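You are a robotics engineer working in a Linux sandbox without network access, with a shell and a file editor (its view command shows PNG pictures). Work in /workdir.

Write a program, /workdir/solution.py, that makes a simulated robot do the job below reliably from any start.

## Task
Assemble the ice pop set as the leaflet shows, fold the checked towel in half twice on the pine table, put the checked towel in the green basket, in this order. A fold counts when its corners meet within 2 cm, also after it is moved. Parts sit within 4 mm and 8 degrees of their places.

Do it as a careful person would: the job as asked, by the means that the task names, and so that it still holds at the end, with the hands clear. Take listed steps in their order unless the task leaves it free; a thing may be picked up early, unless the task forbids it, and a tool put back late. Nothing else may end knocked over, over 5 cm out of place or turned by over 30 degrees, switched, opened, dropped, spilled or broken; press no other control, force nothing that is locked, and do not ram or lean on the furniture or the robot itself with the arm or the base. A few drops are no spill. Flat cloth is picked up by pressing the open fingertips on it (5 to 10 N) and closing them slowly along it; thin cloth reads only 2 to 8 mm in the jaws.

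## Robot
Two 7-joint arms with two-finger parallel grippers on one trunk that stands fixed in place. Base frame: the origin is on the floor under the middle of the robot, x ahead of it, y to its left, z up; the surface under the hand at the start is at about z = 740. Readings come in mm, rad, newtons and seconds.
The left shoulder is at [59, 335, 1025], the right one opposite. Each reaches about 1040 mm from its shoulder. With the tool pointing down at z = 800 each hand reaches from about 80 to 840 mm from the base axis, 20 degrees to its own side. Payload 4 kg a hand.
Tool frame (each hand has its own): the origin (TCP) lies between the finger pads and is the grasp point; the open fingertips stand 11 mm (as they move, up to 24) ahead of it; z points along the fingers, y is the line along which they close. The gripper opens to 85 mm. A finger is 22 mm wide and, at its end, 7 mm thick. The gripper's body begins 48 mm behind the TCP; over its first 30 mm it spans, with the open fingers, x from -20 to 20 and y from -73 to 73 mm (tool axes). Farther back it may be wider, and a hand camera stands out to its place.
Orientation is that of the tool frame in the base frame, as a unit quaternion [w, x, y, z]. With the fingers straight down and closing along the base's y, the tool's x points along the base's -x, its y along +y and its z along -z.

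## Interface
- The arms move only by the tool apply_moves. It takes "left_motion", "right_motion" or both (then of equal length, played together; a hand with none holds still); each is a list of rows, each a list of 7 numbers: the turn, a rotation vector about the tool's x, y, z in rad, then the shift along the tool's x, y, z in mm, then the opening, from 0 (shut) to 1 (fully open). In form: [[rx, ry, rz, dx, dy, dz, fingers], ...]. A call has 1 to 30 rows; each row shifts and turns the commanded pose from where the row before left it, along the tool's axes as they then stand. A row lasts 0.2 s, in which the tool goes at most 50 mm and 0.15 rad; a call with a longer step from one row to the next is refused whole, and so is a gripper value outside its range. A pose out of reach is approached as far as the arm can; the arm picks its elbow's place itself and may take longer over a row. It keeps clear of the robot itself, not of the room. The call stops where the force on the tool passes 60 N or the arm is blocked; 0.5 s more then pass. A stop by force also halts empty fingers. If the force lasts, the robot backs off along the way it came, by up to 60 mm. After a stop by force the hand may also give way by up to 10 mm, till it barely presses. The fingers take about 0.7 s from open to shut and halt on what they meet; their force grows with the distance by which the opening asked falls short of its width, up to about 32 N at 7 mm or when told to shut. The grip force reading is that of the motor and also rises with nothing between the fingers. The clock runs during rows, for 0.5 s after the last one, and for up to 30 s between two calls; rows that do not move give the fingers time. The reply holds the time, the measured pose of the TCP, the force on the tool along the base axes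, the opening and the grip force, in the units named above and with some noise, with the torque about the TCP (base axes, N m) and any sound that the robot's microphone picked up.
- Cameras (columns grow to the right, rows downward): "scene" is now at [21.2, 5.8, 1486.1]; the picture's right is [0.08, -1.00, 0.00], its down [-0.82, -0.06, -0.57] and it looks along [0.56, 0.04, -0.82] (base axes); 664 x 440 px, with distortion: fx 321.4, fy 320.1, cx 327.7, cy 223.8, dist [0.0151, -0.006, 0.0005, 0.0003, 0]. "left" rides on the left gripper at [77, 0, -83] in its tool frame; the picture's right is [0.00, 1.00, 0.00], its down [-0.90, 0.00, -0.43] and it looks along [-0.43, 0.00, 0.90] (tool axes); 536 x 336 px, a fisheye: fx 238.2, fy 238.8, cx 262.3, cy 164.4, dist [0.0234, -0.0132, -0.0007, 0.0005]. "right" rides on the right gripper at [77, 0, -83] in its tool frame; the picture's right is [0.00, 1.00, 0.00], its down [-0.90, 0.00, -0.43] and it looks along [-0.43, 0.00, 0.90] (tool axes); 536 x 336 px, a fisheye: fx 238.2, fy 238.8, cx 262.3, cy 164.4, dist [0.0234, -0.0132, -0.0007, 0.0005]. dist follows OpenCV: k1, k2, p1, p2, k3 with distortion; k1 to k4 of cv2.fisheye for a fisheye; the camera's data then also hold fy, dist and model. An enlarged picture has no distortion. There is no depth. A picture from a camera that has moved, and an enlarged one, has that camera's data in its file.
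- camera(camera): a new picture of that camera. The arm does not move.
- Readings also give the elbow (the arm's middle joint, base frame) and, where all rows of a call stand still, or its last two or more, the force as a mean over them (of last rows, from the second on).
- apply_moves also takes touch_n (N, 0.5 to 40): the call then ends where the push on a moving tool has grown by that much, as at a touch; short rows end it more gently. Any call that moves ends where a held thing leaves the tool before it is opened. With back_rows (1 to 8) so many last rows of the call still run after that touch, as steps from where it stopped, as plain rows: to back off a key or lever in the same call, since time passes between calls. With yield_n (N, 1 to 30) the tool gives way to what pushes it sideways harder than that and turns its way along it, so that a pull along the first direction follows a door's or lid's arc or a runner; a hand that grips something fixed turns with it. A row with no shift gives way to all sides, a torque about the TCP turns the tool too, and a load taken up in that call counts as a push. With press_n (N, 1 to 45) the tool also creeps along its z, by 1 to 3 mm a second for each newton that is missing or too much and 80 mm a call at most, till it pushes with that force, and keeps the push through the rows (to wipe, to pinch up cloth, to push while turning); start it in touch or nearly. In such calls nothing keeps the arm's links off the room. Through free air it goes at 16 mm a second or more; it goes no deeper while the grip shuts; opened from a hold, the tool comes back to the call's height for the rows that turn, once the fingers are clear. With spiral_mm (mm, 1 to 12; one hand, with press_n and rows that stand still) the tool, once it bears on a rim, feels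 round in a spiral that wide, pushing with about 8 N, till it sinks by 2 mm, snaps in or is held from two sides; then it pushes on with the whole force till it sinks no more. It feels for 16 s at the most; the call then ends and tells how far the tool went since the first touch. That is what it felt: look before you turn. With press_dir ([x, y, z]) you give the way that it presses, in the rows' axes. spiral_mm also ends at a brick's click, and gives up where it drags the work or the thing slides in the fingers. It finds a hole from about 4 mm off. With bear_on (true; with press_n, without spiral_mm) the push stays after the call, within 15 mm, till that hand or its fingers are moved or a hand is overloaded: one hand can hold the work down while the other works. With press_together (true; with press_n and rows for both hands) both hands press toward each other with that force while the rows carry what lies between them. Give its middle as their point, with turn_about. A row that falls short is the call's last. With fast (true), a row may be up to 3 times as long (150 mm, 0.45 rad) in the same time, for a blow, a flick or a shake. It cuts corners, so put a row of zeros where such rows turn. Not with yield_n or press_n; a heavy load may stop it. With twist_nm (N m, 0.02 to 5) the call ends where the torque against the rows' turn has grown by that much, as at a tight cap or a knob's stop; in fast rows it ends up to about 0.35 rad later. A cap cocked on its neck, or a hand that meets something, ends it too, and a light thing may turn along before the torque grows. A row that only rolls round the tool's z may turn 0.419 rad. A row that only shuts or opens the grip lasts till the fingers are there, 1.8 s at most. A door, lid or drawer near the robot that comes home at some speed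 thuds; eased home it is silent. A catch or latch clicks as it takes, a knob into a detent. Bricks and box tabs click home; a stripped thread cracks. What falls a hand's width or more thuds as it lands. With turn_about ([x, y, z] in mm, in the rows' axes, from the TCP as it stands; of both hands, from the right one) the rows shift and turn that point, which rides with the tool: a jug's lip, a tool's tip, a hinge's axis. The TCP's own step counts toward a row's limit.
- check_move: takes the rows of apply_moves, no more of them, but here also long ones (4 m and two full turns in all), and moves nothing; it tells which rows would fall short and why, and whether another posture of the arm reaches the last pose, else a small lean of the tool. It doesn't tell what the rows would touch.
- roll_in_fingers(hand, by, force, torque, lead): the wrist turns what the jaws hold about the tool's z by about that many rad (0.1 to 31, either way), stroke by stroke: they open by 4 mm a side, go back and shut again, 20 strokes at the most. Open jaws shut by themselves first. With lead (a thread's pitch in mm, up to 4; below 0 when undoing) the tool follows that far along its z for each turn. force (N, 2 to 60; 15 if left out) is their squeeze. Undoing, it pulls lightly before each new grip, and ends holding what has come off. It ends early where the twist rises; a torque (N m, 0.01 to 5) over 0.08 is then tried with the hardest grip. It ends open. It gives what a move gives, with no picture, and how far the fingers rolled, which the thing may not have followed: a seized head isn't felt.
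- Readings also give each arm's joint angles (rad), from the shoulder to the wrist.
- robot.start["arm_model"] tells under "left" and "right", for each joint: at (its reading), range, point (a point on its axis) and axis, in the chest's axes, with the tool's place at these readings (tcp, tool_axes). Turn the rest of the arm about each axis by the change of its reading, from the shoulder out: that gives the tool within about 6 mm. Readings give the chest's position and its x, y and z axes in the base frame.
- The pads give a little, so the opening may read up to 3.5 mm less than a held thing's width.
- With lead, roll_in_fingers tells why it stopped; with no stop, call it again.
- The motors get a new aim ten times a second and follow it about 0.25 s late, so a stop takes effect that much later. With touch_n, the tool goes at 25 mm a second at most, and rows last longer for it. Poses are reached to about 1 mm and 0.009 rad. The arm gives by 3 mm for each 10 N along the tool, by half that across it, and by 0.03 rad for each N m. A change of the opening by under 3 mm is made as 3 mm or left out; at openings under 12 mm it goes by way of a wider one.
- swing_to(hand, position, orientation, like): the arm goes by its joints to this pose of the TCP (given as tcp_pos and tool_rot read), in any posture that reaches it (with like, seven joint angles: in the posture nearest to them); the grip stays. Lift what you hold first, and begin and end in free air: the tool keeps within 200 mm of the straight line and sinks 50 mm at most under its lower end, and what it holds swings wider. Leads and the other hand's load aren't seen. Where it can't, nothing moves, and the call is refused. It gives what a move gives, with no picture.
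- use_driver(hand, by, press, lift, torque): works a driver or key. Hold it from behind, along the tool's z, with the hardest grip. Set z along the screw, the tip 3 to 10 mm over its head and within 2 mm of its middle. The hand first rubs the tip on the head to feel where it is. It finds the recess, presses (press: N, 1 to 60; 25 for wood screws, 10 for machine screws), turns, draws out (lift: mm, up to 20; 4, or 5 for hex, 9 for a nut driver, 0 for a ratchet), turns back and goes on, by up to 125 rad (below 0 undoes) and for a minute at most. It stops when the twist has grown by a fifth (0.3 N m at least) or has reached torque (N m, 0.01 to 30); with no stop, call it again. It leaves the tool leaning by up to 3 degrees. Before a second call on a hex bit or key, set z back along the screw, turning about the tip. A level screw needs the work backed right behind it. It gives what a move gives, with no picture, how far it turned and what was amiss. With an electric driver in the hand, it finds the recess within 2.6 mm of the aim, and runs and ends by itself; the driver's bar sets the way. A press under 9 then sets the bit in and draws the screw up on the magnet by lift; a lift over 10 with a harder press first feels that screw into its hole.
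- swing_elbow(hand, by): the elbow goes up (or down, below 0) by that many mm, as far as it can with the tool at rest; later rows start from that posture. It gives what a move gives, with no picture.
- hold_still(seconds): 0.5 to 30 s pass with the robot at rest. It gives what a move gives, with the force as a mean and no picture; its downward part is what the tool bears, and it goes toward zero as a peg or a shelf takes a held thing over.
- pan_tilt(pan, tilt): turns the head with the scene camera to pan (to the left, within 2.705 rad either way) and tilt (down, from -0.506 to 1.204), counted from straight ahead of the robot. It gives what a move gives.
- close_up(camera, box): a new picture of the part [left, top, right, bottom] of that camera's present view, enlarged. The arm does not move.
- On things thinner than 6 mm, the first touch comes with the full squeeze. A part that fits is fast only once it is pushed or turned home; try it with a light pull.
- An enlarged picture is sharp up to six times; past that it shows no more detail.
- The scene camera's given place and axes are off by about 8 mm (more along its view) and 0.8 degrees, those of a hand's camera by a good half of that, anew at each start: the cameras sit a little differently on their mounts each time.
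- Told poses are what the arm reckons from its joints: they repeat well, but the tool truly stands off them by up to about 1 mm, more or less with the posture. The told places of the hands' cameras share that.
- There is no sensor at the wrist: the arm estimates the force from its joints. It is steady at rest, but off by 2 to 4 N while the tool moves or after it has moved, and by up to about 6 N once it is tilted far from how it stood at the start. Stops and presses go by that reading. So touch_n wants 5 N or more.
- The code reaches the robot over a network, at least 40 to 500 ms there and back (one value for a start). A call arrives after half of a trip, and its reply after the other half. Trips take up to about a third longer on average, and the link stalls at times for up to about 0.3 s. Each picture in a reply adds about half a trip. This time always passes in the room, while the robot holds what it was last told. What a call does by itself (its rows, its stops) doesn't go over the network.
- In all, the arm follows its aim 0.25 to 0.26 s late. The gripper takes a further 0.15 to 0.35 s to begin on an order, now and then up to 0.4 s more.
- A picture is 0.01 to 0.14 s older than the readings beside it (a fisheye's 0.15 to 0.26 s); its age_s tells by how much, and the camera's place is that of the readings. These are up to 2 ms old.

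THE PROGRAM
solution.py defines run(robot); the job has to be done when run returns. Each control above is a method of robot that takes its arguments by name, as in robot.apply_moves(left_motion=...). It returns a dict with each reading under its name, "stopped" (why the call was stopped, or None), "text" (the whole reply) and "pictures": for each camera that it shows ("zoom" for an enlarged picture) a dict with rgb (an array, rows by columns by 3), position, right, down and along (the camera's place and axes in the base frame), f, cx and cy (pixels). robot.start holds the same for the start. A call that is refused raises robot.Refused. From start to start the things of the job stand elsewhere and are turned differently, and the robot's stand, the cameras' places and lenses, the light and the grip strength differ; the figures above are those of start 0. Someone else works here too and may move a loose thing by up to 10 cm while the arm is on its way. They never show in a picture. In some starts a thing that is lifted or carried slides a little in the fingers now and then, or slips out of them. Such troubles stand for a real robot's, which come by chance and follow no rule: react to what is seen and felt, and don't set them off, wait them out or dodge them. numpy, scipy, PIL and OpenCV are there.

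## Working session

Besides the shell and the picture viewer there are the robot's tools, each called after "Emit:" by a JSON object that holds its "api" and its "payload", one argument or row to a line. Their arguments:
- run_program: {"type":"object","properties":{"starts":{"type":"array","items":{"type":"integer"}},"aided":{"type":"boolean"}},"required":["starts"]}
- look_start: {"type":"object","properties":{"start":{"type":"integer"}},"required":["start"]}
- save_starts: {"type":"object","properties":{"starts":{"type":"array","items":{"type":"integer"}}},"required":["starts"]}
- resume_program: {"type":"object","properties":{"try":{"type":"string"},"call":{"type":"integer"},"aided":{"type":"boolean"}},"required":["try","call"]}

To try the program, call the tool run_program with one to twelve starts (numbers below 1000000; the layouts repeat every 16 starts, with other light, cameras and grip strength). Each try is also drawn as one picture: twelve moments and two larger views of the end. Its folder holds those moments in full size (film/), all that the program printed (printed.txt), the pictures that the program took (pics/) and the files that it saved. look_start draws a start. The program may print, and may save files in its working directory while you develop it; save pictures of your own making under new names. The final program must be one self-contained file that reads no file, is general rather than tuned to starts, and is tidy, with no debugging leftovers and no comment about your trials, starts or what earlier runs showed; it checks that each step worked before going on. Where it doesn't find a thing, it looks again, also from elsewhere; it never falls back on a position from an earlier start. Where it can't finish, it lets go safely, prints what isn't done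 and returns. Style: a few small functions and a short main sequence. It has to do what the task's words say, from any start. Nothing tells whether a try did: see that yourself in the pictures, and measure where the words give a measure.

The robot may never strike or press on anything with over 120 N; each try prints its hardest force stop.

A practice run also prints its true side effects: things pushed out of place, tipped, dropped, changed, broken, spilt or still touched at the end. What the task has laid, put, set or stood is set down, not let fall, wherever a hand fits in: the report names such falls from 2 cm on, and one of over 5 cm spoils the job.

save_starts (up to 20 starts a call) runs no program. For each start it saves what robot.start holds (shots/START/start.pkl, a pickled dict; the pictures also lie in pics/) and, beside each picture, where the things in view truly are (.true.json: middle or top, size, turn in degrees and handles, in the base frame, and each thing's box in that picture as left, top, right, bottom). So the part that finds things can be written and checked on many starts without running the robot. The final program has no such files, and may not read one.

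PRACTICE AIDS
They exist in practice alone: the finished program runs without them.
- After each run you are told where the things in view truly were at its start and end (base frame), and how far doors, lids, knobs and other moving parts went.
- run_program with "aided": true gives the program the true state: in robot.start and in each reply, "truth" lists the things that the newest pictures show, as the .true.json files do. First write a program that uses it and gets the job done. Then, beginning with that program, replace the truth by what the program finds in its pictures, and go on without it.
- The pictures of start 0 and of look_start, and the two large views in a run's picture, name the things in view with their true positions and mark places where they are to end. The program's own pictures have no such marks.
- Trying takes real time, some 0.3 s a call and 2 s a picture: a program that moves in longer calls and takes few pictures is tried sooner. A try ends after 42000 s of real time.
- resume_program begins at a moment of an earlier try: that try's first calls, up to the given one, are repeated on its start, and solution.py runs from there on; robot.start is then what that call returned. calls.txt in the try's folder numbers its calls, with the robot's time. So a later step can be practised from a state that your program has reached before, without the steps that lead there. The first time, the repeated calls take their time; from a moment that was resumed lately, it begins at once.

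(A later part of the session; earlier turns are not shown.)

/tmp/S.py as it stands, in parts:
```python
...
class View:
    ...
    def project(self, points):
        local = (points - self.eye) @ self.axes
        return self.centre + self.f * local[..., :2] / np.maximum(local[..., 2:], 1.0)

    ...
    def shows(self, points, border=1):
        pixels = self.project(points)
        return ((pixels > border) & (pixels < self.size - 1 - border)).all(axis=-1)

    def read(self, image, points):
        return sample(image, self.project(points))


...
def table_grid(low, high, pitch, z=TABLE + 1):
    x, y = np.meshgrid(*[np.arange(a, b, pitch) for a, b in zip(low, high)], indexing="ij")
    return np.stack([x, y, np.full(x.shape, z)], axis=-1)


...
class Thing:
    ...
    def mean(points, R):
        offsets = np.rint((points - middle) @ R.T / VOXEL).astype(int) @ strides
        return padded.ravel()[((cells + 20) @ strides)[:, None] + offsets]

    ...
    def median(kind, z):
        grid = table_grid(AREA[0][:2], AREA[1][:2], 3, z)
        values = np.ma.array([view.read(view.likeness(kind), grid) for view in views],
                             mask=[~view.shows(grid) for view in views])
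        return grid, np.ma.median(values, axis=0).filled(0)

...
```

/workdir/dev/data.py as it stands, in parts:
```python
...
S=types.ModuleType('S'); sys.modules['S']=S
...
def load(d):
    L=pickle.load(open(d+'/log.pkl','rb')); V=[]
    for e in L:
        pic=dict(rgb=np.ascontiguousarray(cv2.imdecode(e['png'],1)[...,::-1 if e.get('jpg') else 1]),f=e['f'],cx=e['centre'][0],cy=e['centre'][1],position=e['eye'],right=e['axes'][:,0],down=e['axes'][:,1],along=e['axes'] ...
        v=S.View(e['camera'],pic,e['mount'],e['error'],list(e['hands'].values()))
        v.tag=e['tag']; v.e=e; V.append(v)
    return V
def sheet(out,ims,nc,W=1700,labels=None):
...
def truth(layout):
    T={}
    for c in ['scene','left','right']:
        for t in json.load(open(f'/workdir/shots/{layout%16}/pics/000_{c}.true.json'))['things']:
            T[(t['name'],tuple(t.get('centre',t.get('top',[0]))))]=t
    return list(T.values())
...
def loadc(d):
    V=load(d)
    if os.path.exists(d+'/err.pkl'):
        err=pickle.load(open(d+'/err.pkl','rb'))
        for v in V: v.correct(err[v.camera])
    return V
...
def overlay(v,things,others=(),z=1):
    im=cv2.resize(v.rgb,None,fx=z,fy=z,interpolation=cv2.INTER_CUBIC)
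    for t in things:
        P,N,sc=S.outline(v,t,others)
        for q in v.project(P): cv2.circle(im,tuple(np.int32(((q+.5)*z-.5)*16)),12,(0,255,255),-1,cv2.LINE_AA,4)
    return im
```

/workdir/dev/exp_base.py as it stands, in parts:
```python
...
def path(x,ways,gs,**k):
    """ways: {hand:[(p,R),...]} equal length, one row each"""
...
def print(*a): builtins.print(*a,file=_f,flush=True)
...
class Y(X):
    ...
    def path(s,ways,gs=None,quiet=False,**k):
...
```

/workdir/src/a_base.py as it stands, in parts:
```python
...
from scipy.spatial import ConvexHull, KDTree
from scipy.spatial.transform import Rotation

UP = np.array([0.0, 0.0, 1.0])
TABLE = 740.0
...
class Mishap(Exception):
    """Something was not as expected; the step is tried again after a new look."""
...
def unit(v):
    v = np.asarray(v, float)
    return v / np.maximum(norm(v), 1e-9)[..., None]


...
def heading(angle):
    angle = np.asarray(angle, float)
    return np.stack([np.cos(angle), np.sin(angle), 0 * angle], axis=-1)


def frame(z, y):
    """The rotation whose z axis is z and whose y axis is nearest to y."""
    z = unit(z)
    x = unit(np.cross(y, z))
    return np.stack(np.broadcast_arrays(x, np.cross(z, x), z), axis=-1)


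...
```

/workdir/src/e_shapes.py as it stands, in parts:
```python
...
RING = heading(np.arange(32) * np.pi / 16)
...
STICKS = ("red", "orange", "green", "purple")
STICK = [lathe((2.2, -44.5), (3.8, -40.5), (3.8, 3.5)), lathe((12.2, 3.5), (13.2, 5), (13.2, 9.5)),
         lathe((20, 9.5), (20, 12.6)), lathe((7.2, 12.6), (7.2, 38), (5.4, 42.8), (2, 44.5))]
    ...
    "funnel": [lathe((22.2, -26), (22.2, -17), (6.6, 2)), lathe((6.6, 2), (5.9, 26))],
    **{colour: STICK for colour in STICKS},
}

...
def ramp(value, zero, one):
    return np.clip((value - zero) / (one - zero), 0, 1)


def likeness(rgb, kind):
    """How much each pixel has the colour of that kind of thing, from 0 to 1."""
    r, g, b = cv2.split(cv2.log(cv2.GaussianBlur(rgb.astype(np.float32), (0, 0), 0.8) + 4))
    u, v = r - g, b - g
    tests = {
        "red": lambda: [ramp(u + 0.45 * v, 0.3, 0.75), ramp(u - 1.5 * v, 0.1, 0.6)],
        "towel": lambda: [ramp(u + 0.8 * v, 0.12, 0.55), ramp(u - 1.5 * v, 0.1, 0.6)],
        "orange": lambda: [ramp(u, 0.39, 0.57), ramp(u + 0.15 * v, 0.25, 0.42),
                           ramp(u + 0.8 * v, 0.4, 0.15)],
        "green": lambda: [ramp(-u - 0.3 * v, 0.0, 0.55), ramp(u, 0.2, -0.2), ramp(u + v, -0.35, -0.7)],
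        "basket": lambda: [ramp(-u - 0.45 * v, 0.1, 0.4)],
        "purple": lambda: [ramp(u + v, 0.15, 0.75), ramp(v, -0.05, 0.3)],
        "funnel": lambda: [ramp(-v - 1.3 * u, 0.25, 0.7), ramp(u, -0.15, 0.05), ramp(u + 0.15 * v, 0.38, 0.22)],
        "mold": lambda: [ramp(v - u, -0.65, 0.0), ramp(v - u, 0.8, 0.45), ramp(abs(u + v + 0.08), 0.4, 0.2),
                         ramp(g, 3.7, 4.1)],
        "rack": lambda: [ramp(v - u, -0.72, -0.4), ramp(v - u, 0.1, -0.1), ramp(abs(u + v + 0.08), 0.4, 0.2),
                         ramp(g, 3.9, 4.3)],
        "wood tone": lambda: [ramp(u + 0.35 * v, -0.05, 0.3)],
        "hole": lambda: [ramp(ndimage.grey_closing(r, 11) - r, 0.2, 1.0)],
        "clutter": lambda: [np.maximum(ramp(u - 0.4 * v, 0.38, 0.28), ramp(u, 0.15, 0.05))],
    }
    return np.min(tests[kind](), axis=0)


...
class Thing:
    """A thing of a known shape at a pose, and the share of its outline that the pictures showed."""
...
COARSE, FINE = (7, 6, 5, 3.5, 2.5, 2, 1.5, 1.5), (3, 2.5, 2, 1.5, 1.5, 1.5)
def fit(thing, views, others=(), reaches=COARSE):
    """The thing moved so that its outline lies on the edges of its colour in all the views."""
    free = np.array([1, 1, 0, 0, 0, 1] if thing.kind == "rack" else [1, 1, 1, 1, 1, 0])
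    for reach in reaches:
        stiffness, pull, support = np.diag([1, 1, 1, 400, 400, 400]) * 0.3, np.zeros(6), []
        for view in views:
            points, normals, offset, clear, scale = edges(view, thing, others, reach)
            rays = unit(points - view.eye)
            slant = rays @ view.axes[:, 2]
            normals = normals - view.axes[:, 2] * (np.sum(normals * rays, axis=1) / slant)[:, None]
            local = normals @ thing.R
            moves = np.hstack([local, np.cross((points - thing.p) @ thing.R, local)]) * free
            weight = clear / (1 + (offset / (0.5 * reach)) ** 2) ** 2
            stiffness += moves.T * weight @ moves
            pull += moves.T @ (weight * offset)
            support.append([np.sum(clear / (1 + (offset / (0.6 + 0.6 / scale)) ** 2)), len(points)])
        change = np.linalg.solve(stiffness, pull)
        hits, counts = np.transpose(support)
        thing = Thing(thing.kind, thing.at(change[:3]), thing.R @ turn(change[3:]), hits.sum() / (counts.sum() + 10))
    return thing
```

View /workdir/pics/m.png

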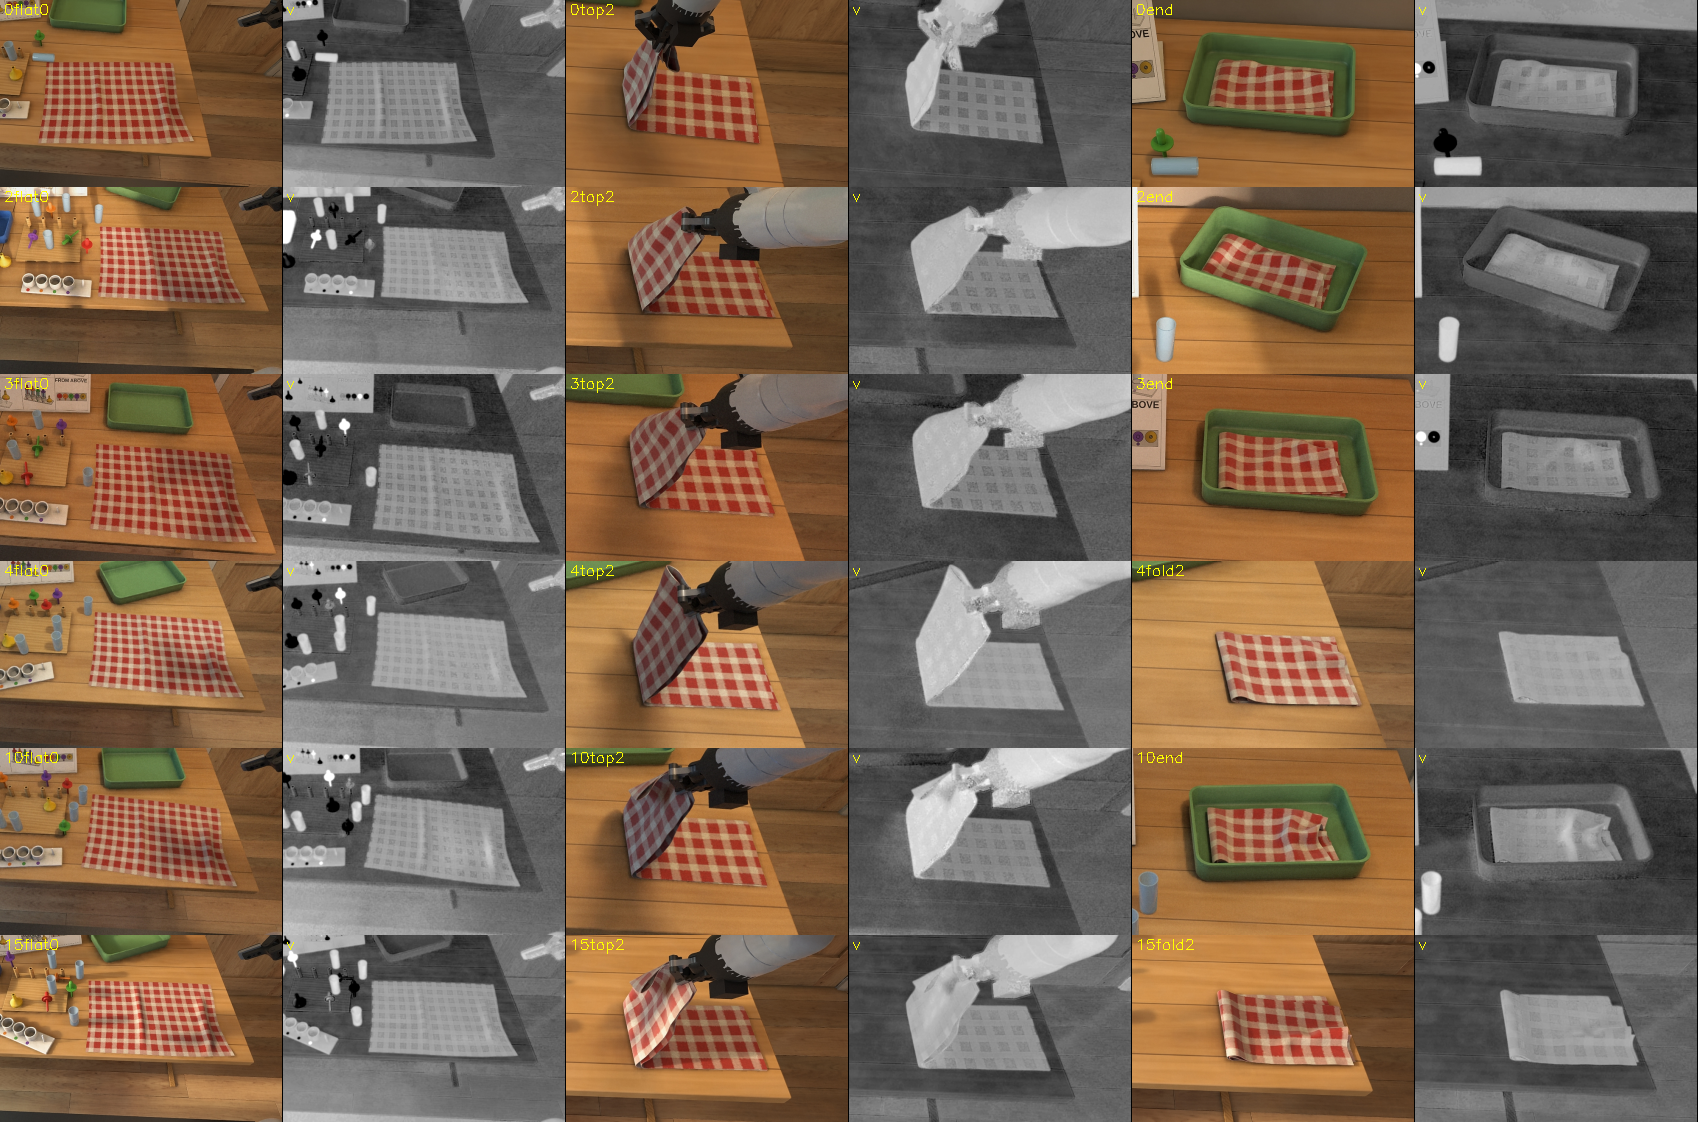

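```bash
cd /workdir; cat > src/i_towel.py <<'E'


# ---------------------------------------------------------------- finding the towel, the basket and the edge

TOWEL_LENGTH, TOWEL_WIDTH = 497.0, 314.0


@dataclass
class Sheet:
    """A rectangle on the table: the middle of its right end, the way to its left end, and its size."""
    end: np.ndarray
    left: np.ndarray
    length: float
    width: float

    @property
    def far(self):
        return np.cross(self.left, UP)

    def at(self, along, across=0.0, height=0.0):
        return self.end + self.left * along + self.far * across + UP * height

    def beyond(self, points):
        """How far outside the rectangle the points lie."""
        offsets = points - self.at(self.length / 2)
        return np.maximum(abs(offsets @ self.left) - self.length / 2, abs(offsets @ self.far) - self.width / 2)


def largest_patch(mask):
    labels, count = ndimage.label(mask)
    return mask & (labels == 1 + np.argmax(np.bincount(labels.ravel(), minlength=count + 2)[1:]))


def cloth_points(view):
    """Where the picture shows the towel, as points just above the table."""
    grid = table_grid((150, -700), (1150, 400), 1.5, TABLE + 3)
    red = ndimage.binary_opening(view.read(view.likeness("towel"), grid) > 0.7, np.ones((7, 7)))
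    if red.sum() < 300:
        raise Mishap("the towel was not seen")
    pale = view.read(view.likeness("pale"), grid)
    cloth = (ndimage.distance_transform_edt(~red) < 22) & (pale > np.median(pale[red]) - 0.1)
    cloth = ndimage.binary_fill_holes(ndimage.binary_opening(cloth | red, np.ones((3, 3))))
    return grid[largest_patch(cloth)] - 3 * UP


def borders(points, along, across):
    """Stations 6 mm apart along the points, but for the outer ones, and the least and most across at each."""
    stations, index = np.unique(np.round(points @ along / 6), return_inverse=True)
    inner = np.arange(len(stations))[2:-2]
    return [6 * stations[inner], *[np.array(extreme(points @ across, index, inner))
                                   for extreme in (ndimage.minimum, ndimage.maximum)]]


def sheet_of(points):
    """The rectangle that the points fill, set square to its near side."""
    angle = np.radians(cv2.minAreaRect(points[:, :2].astype(np.float32))[2])
    left = heading((angle - np.pi / 4) % (np.pi / 2) + np.pi / 4)
    stations, near, _ = borders(points, left, np.cross(left, UP))
    left = unit(left + np.cross(left, UP) * theilslopes(near, stations)[0])
    far = np.cross(left, UP)
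    near_side, far_side = np.median(borders(points, left, far)[1:], axis=1)
    right_end, left_end = np.median(borders(points, far, left)[1:], axis=1)
    end = far * (near_side + far_side) / 2 + left * right_end + UP * TABLE
    return Sheet(end, left, left_end - right_end, far_side - near_side)


def right_part(points, length=170.0):
    """The rectangle of the towel's right end alone."""
    return sheet_of(points[points[:, 1] < np.percentile(points[:, 1], 1) + length])


def find_edge(view, sheet):
    """The y of the table's right edge beside the towel: where the wood gives way to the paler floor."""
    x, y = sheet.end[0], sheet.end[1] - 3
    grid = table_grid((x - 110, y - 250), (x + 110, y + 10), 1.0, TABLE)
    step = sum(ndimage.gaussian_filter1d(view.read(image, grid), 1.5, order=1) * sign for image, sign in
               ((view.likeness("pale"), -3), (np.log(view.rgb[..., 0] + np.float32(4)), 1)))
    score = np.percentile(step * view.shows(grid, 4), 30, axis=0)
    if score.max() < 0.02:
        raise Mishap("the table's edge was not seen")
    return grid[0, np.argmax(score), 1]


def find_basket(view):
    """The basket's floor."""
    grid = table_grid((450, -600), (1200, 400), 3, TABLE + 25)
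    green = largest_patch(view.read(view.likeness("basket"), grid) > 0.5)
    if green.sum() < 1500:
        raise Mishap("the basket was not seen")
    corners = cv2.boxPoints(cv2.minAreaRect(grid[green][:, :2].astype(np.float32)))
    side = np.append(max(corners[:2] - corners[1:3], key=norm), 0)
    basket = Thing("basket", np.append(corners.mean(axis=0), TABLE), frame(UP, side * np.sign(side[1])))
    basket = fit(basket, [view], reaches=(20, 15, 10, *COARSE))
    if basket.seen < 0.4:
        raise Mishap("the basket was not made out")
    return Sheet(basket.at([0, -157, 0]), basket.R[:, 1], 314.0, 214.0)
E
python3 - <<'E'
s=open('/workdir/src/a_base.py').read()
s=s.replace("from scipy.spatial.transform import Rotation\n","from scipy.spatial.transform import Rotation\nfrom scipy.stats import theilslopes\n")
open('/workdir/src/a_base.py','w').write(s)
s=open('/workdir/src/e_shapes.py').read()
s=s.replace('''        "orange": lambda''','''        "pale": lambda: [ramp(v, -1.1, 0.4)],
        "orange": lambda''')
s=s.replace('''    **{colour: STICK for colour in STICKS},
''','''    "basket": [np.concatenate([RING * 22 + np.sign(RING + 1e-9) * [x, y, 0] + UP * z
                               for x, y, z in ((88, 138, 0), (88, 138, 50))])],
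    **{colour: STICK for colour in STICKS},
''')
s=s.replace('''if thing.kind == "rack" else [1, 1, 1, 1, 1, 0])''','''if thing.kind in ("rack", "basket") else [1, 1, 1, 1, 1, 0])''')
open('/workdir/src/e_shapes.py','w').write(s)
E
cat > dev/t_towel.py <<'E'
import sys; sys.path.insert(0,'dev')
from data import *
ims=[];lab=[]
def draw(v,sh,pts=None):
    im=v.rgb.copy()
    P=np.array([sh.at(a,b,3) for a,b in((0,-sh.width/2),(0,sh.width/2),(sh.length,sh.width/2),(sh.length,-sh.width/2))])
    cv2.polylines(im,[np.int32(v.project(P)*16)],True,(0,255,255),1,cv2.LINE_AA,4); return im
for s in [0,1,2,3,4,5,6,7,9,10,11,15]:
    V=loadc(f'runs/015_start{s}'); o=[]
    T={t['name']:t for t in truth(s)}; edge=T['pine table']['top'][1]-930
    for tag in ('flat0','fold1','top2','fold2'):
        v=[v for v in V if v.tag==tag][0]; P=S.cloth_points(v); sh=S.sheet_of(P); rp=S.right_part(P)
        C=np.array([t for t in v.e['truth'] if t['name']=='checked towel'][0]['own_corners'])
        c=C[[0,3]] if tag=='top2' else C[[1]] if tag=='flat0' else C[[1,2]] if tag=='fold1' else C
        u=sh if tag=='flat0' else rp
        e=(c.mean(0)-u.at(0,-u.width/2))@np.array([u.far,u.left]).T
        o.append(f"{tag} {sh.length:.0f}x{sh.width:.0f}/{rp.width:.0f} {np.degrees(np.arctan2(u.far[1],u.far[0])):.1f} e{e[0]:.0f},{e[1]:.0f}")
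        if s in(0,2,10): ims.append(draw(v,u)); lab.append(f'{s}{tag}')
        if tag=='fold1': o.append(f"edge {S.find_edge(v,sh)-edge:.0f}")
    v=[v for v in V if v.tag=='basket'][0]; b=S.find_basket(v); B=T['towel basket']
    o.append(f"basket {(b.at(157)-B['top'])[:2].round()} {np.degrees(np.arctan2(b.left[1],b.left[0]))-180-B['yaw']:.1f}")
    if s in(0,2,10):
        t=S.Thing('basket',b.at(157),S.frame(S.UP,b.left)); im=overlay(v,[t],z=2); q=v.project(t.p)*2; x,y=int(max(q[0]-260,0)),int(max(q[1]-170,0)); ims.append(im[y:y+340,x:x+520]); lab.append(S.fit(t,[v]).seen)
    print(s,' | '.join(o))
sheet('m.png',ims,5,labels=lab)
E
python3 dev/t_towel.py
```

```text
0 flat0 475x316/313 4.0 e9,-10 | fold1 484x161/161 11.4 e1,6 | edge -4 | top2 278x159/158 -1.9 e1,2 | fold2 244x162/163 -0.0 e7,6 | basket [3. 1.] 0.2
1 flat0 476x316/314 2.8 e8,-9 | fold1 489x167/163 9.5 e3,8 | edge -4 | top2 262x203/207 -5.0 e10,-0 | fold2 250x163/163 -3.3 e10,8 | basket [ 5. -3.] -0.3
2 flat0 474x315/314 -1.5 e10,-12 | fold1 485x160/160 5.5 e3,3 | edge -2 | top2 264x220/228 0.0 e3,-1 | fold2 248x158/157 0.0 e5,7 | basket [ 1. -2.] -1.4
3 flat0 475x316/314 -1.6 e10,-11 | fold1 484x161/161 5.7 e2,4 | edge -3 | top2 270x224/211 -0.6 e5,-0 | fold2 250x159/159 -0.0 e7,8 | basket [ 3. -2.] 1.2
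4 flat0 476x316/314 -2.5 e8,-10 | fold1 486x160/161 3.8 e-0,4 | edge -3 | top2 152x235/158 1.0 e-0,-94 | fold2 247x158/157 1.6 e-0,7 | basket [ 7. -1.] -0.5
5 flat0 475x315/313 1.5 e8,-10 | fold1 484x161/161 8.1 e-1,4 | edge -3 | top2 248x173/200 -3.7 e-1,4 | fold2 249x160/160 -4.5 e2,7 | basket [ 4. -1.] 0.1
6 flat0 475x315/314 -1.0 e6,-11 | fold1 485x160/162 5.3 e-1,4 | edge -2 | top2 117x159/158 -0.7 e-1,-1 | fold2 247x159/158 -0.6 e5,2 | basket [ 7. -2.] -0.2
7 flat0 476x316/313 -0.0 e8,-11 | fold1 486x161/162 6.0 e1,2 | edge -2 | top2 256x181/158 2.4 e1,1 | fold2 253x158/157 2.0 e3,4 | basket [5. 2.] -0.9
9 flat0 475x315/313 4.2 e9,-11 | fold1 484x162/161 11.2 e1,3 | edge -2 | top2 267x208/158 -0.0 e1,2 | fold2 245x160/160 -0.0 e4,5 | basket [ 4. -0.] -0.2
10 flat0 478x316/313 -5.3 e9,-10 | fold1 487x159/159 1.2 e0,4 | edge -3 | top2 272x157/158 -1.2 e2,-0 | fold2 243x159/161 2.7 e2,11 | basket [ 6. -1.] -0.3
11 flat0 477x316/315 1.0 e8,-9 | fold1 486x163/162 8.4 e1,5 | edge -3 | top2 285x160/160 -3.4 e3,-0 | fold2 248x160/161 -1.2 e7,5 | basket [ 4. -1.] 1.0
15 flat0 476x316/314 -0.0 e7,-8 | fold1 485x158/160 6.5 e-1,5 | edge -5 | top2 264x233/195 -0.0 e2,1 | fold2 249x160/161 1.3 e2,16 | basket [ 7. -2.] 0.2
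```

View /workdir/pics/m.png

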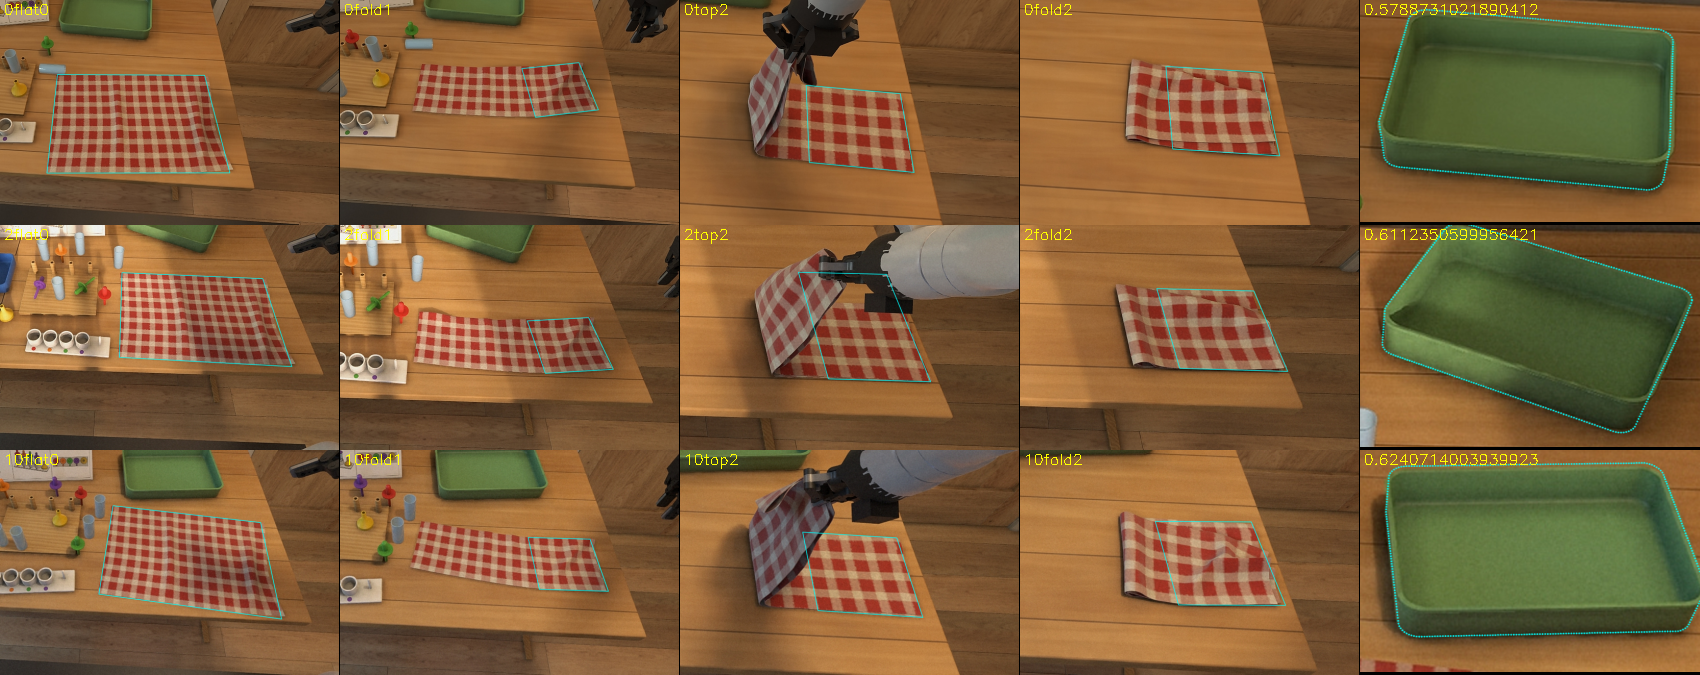

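```bash
cd /workdir; cat > /tmp/a.py <<'E'
import sys; sys.path.insert(0,'dev')
from data import *
ims=[];lab=[]
for s in [0,4,15]:
    V=loadc(f'runs/015_start{s}')
    T={t['name']:t for t in truth(s)}; edge=T['pine table']['top'][1]-930; x0=T['checked towel']['centre'][0]
    for tag in ('flat0','fold1'):
        v=[v for v in V if v.tag==tag][0]
        g=S.table_grid((x0-190,edge-30),(x0+190,edge+600),1,743); im=v.read(v.rgb,g)[::-1,::-1].copy(); im[:,599]=(0,255,255); ims.append(im); lab.append(s)
    v=[v for v in V if v.tag=='top2r'][0]; ims.append(v.rgb); lab.append('top2r')
    for tag in('fold1','edge','fold2','fold2r'):
        v=[v for v in V if v.tag==tag][0]
        g=S.table_grid((x0-50,edge-10),(x0+150,edge+9),1,740)
        print(s,tag,np.median(v.read(v.rgb[...,0],g),axis=0).astype(int))
sheet('m.png',ims,3,W=1500,labels=lab)
E
python3 /tmp/a.py; python3 -c "
import cv2;a=cv2.imread('/workdir/pics/m.png');import numpy as np
cv2.imwrite('/workdir/pics/m.png',np.vstack([a[k*500:k*500+330] for k in range(3)]))"
```

```text
0 fold1 [115 114 114 113 114 115 116 131 150 160 162 160 160 160 160 160 159 159 158]
0 edge [115 115 115 114 113 113 115 118 126 135 136 136 135 135 135 136 136 136 135]
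0 fold2 [116 116 115 115 116 116 120 143 159 169 167 167 166 165 165 165 165 164 163]
0 fold2r [ 22  95 102 106 108 109 111 120 130 139 143 140 138 138 137 135 134 134 133]
4 fold1 [127 127 126 127 127 128 131 132 135 136 137 138 138 137 138 138 138 138 138]
4 edge [127 127 127 127 127 130 145 172 193 199 200 199 199 199 199 200 199 199 199]
4 fold2 [127 127 128 128 128 128 142 176 195 199 199 199 198 197 197 197 197 196 195]
4 fold2r [136 136 136 136 136 137 145 167 182 190 192 191 191 190 190 189 189 188 187]
15 fold1 [ 98  98  97  98  97  99 108 139 163 171 168 168 168 169 169 168 169 168 168]
15 edge [ 96  97  96  98  97 105 129 173 199 201 199 199 200 200 200 200 200 200 199]
15 fold2 [ 97  97  97  97  99 102 121 167 191 194 194 195 196 197 197 197 197 197 198]
15 fold2r [100 100 100 100 101 106 120 155 183 179 177 177 178 180 180 180 180 180 180]
```

View /workdir/pics/m.png

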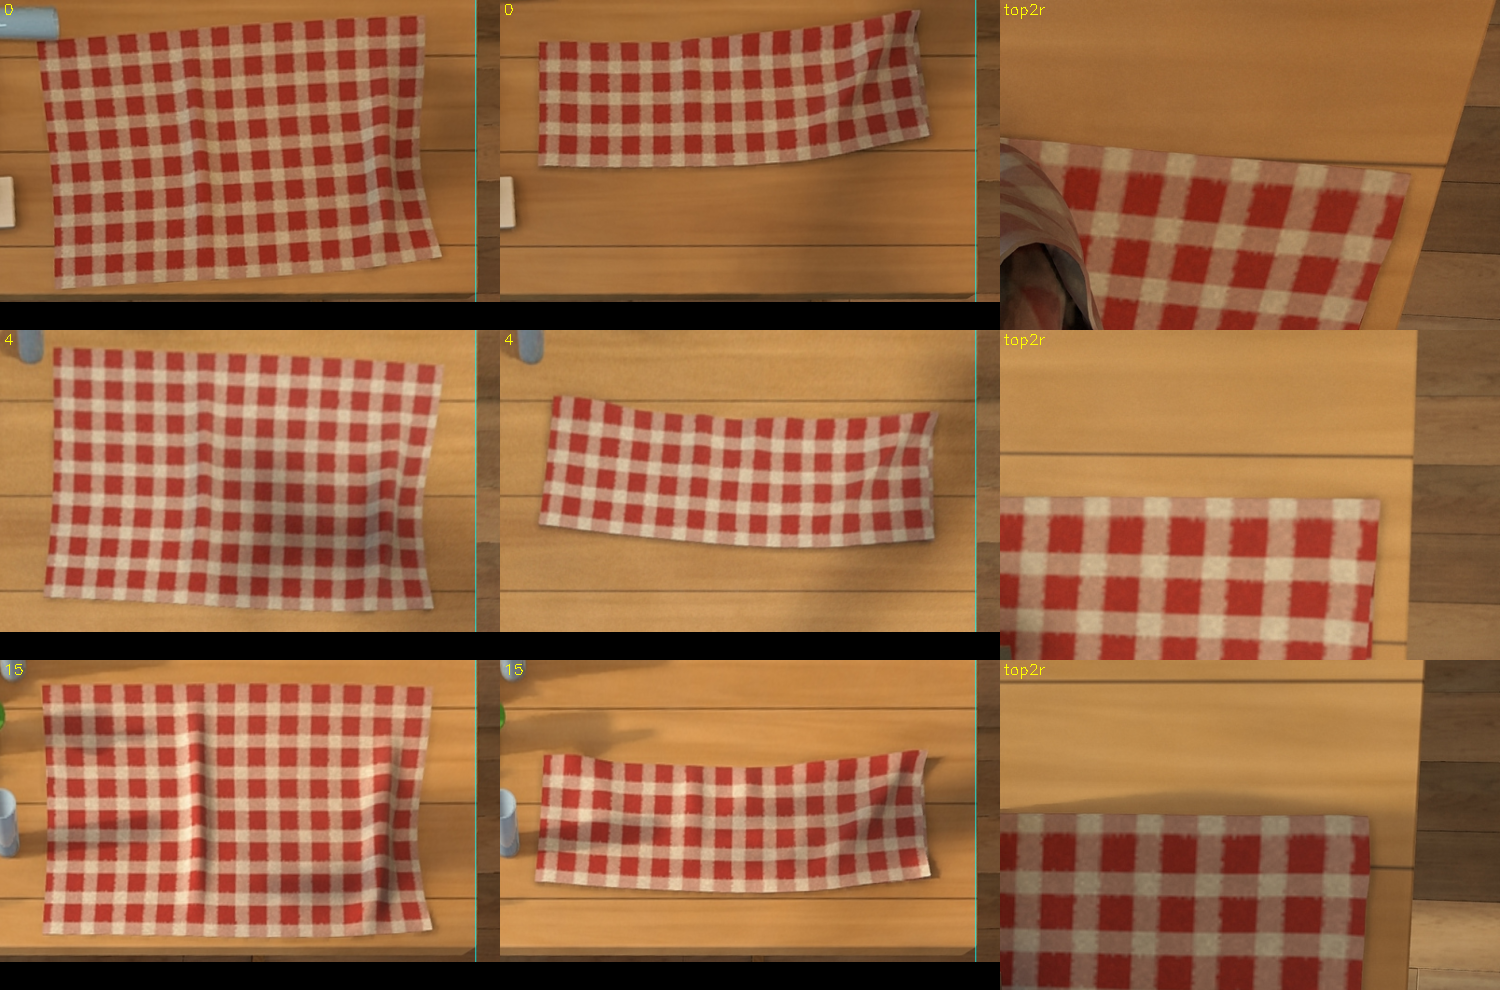

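```bash
cd /workdir; for s in 4 15; do grep -E 'reach|check' runs/015_start$s/out.txt | grep -v raise | tail -3 | cut -c1-330; done; grep -h 'swing' runs/015_start*/out.txt | awk '{print $2,$4}' | sort | uniq -c; grep -hE 'check:' runs/015_start*/out.txt | cut -c1-200 | head; grep -n -i 'reach' runs/015_start4/calls.txt | tail -3 | cut -c1-400; python3 - <<'E'
import pickle
import sys; sys.path.insert(0,'/workdir/dev')
from data import *
d=pickle.load(open('/workdir/shots/0/start.pkl','rb'))
print([j['range'] for j in d['arm_model']['right']['joints']] if 'joints' in d['arm_model']['right'] else d['arm_model']['right'].keys())
E
```

```text
  224.6  apply r [ 829.  -249.5  864.9] F [1.0, -0.3, 1.4] w 4.1 43.5 q [-3.1 -1.4 -1.5  0.6 -2.2  1.7  0.6] right hand out of reach, approached as far as the arm can: row 17 (row 17: joint 1 at its end (1 is at the shoulder); short by 5.0 mm and 0.0 rad)
<run_path>.Mishap: the right hand was stopped (out of reach)
  218.8  apply r [ 937.2 -241.   921.5] F [-0.8, -2.4, -2.1] w 27.7 0.0 q [ 0.1  1.4 -0.4  0.   0.4  1.2  0.3] right hand out of reach, approached as far as the arm can: row 3 (row 3: joint 4 at its end (1 is at the shoulder); short by 12.0 mm and 0.0 rad)
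<run_path>.Mishap: the right hand was stopped (out of reach)
      4 first_survey l
      1 first_survey r
      8 swing [
  check: left hand would fall short: row 5, 6, 7, 8, 9, 10, 11, 12, 13, 14, 15, 16, 17 (row 5: joint 6, 7 at its end (1 is at the shoulder); short by 6.0 mm and 0.192 rad; another posture of the arm r
dict_keys(['at', 'range', 'point', 'axis', 'slides', 'tcp', 'tool_axes'])
```

```bash
cd /workdir && ls && ls src dev runs && wc -l src/*.py dev/*.py && cat mk.sh o.sh
```

```text
__pycache__
dev
last.sh
mk.sh
mont.py
o.sh
pics
runs
shots
solution.py
src
start0
tagpics.py
truth.py
dev:
base.py
c1.py
c2.py
cloth.py
data.py
e1.py
e2.py
e3.py
e4.py
e5.py
e6.py
exp_base.py
hooks.py
kin.py
last_assembly_build.py
rel.py
s1.py
s2.py
show.py
t_all.sh
t_cal.py
t_crop.py
t_find.py
t_obs.py
t_plan.py
t_prof.py
t_stock.py
t_towel.py
tags.py

runs:
002_start1
003_start1
004_start1
004_start6
004_start7
004_start9
005_start1
005_start6
005_start7
006_start11
006_start15
006_start2
006_start6
007_start6
008_start1
008_start10
008_start11
008_start15
008_start2
008_start3
008_start4
008_start5
008_start6
008_start9
009_start0
009_start7
010_start16
010_start17
010_start18
010_start20
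010_start21
010_start23
010_start24
010_start25
010_start27
010_start28
010_start29
010_start30
011_start32
011_start35
011_start36
011_start39
011_start41
011_start45
012_start33
012_start34
012_start37
012_start38
012_start40
012_start42
012_start43
012_start44
012_start46
012_start47
012_start51
012_start61
013_start0
013_start1
013_start10
013_start11
013_start15
013_start2
013_start3
013_start4
013_start5
013_start6
013_start7
013_start9
014_start0
014_start1
014_start10
014_start11
014_start15
014_start2
014_start3
014_start4
014_start5
014_start6
014_start7
014_start9
015_start0
015_start1
015_start10
015_start11
015_start15
015_start2
015_start3
015_start4
015_start5
015_start6
015_start7
015_start9

src:
a_base.py
b_kin.py
c_rig.py
d_calib.py
e_shapes.py
f_find.py
g_plan.py
h_assemble.py
i_towel.py
    71 src/a_base.py
    57 src/b_kin.py
   158 src/c_rig.py
    80 src/d_calib.py
   170 src/e_shapes.py
   183 src/f_find.py
   184 src/g_plan.py
   221 src/h_assemble.py
    96 src/i_towel.py
    27 dev/base.py
    11 dev/c1.py
    90 dev/c2.py
   123 dev/cloth.py
    60 dev/data.py
    32 dev/e1.py
    46 dev/e2.py
    43 dev/e3.py
    73 dev/e4.py
    23 dev/e5.py
    90 dev/e6.py
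   161 dev/exp_base.py
    80 dev/hooks.py
    41 dev/kin.py
  1203 dev/last_assembly_build.py
    21 dev/rel.py
    24 dev/s1.py
     4 dev/s2.py
     5 dev/show.py
     7 dev/t_cal.py
    11 dev/t_crop.py
    15 dev/t_find.py
    15 dev/t_obs.py
    19 dev/t_plan.py
    21 dev/t_prof.py
    16 dev/t_stock.py
    25 dev/t_towel.py
    15 dev/tags.py
  3521 total
#!/bin/bash
# mk.sh EXPERIMENT : src/*.py + dev hooks + experiment (defines job(robot))
cd /workdir; cat src/[a-y]_*.py dev/hooks.py "$@" > solution.py; python3 -m py_compile solution.py; date
#!/bin/bash
# o.sh RUN [width]: compact out.txt of all starts of a run
cd /workdir; date; for d in $(ls -dv runs/$1_*); do echo "== $d"; grep -vE '^Traceback|^  File|^    |^$|^END' $d/out.txt | sed "s/, /,/g; s/'//g" | cut -c1-${2:-200}; done
```

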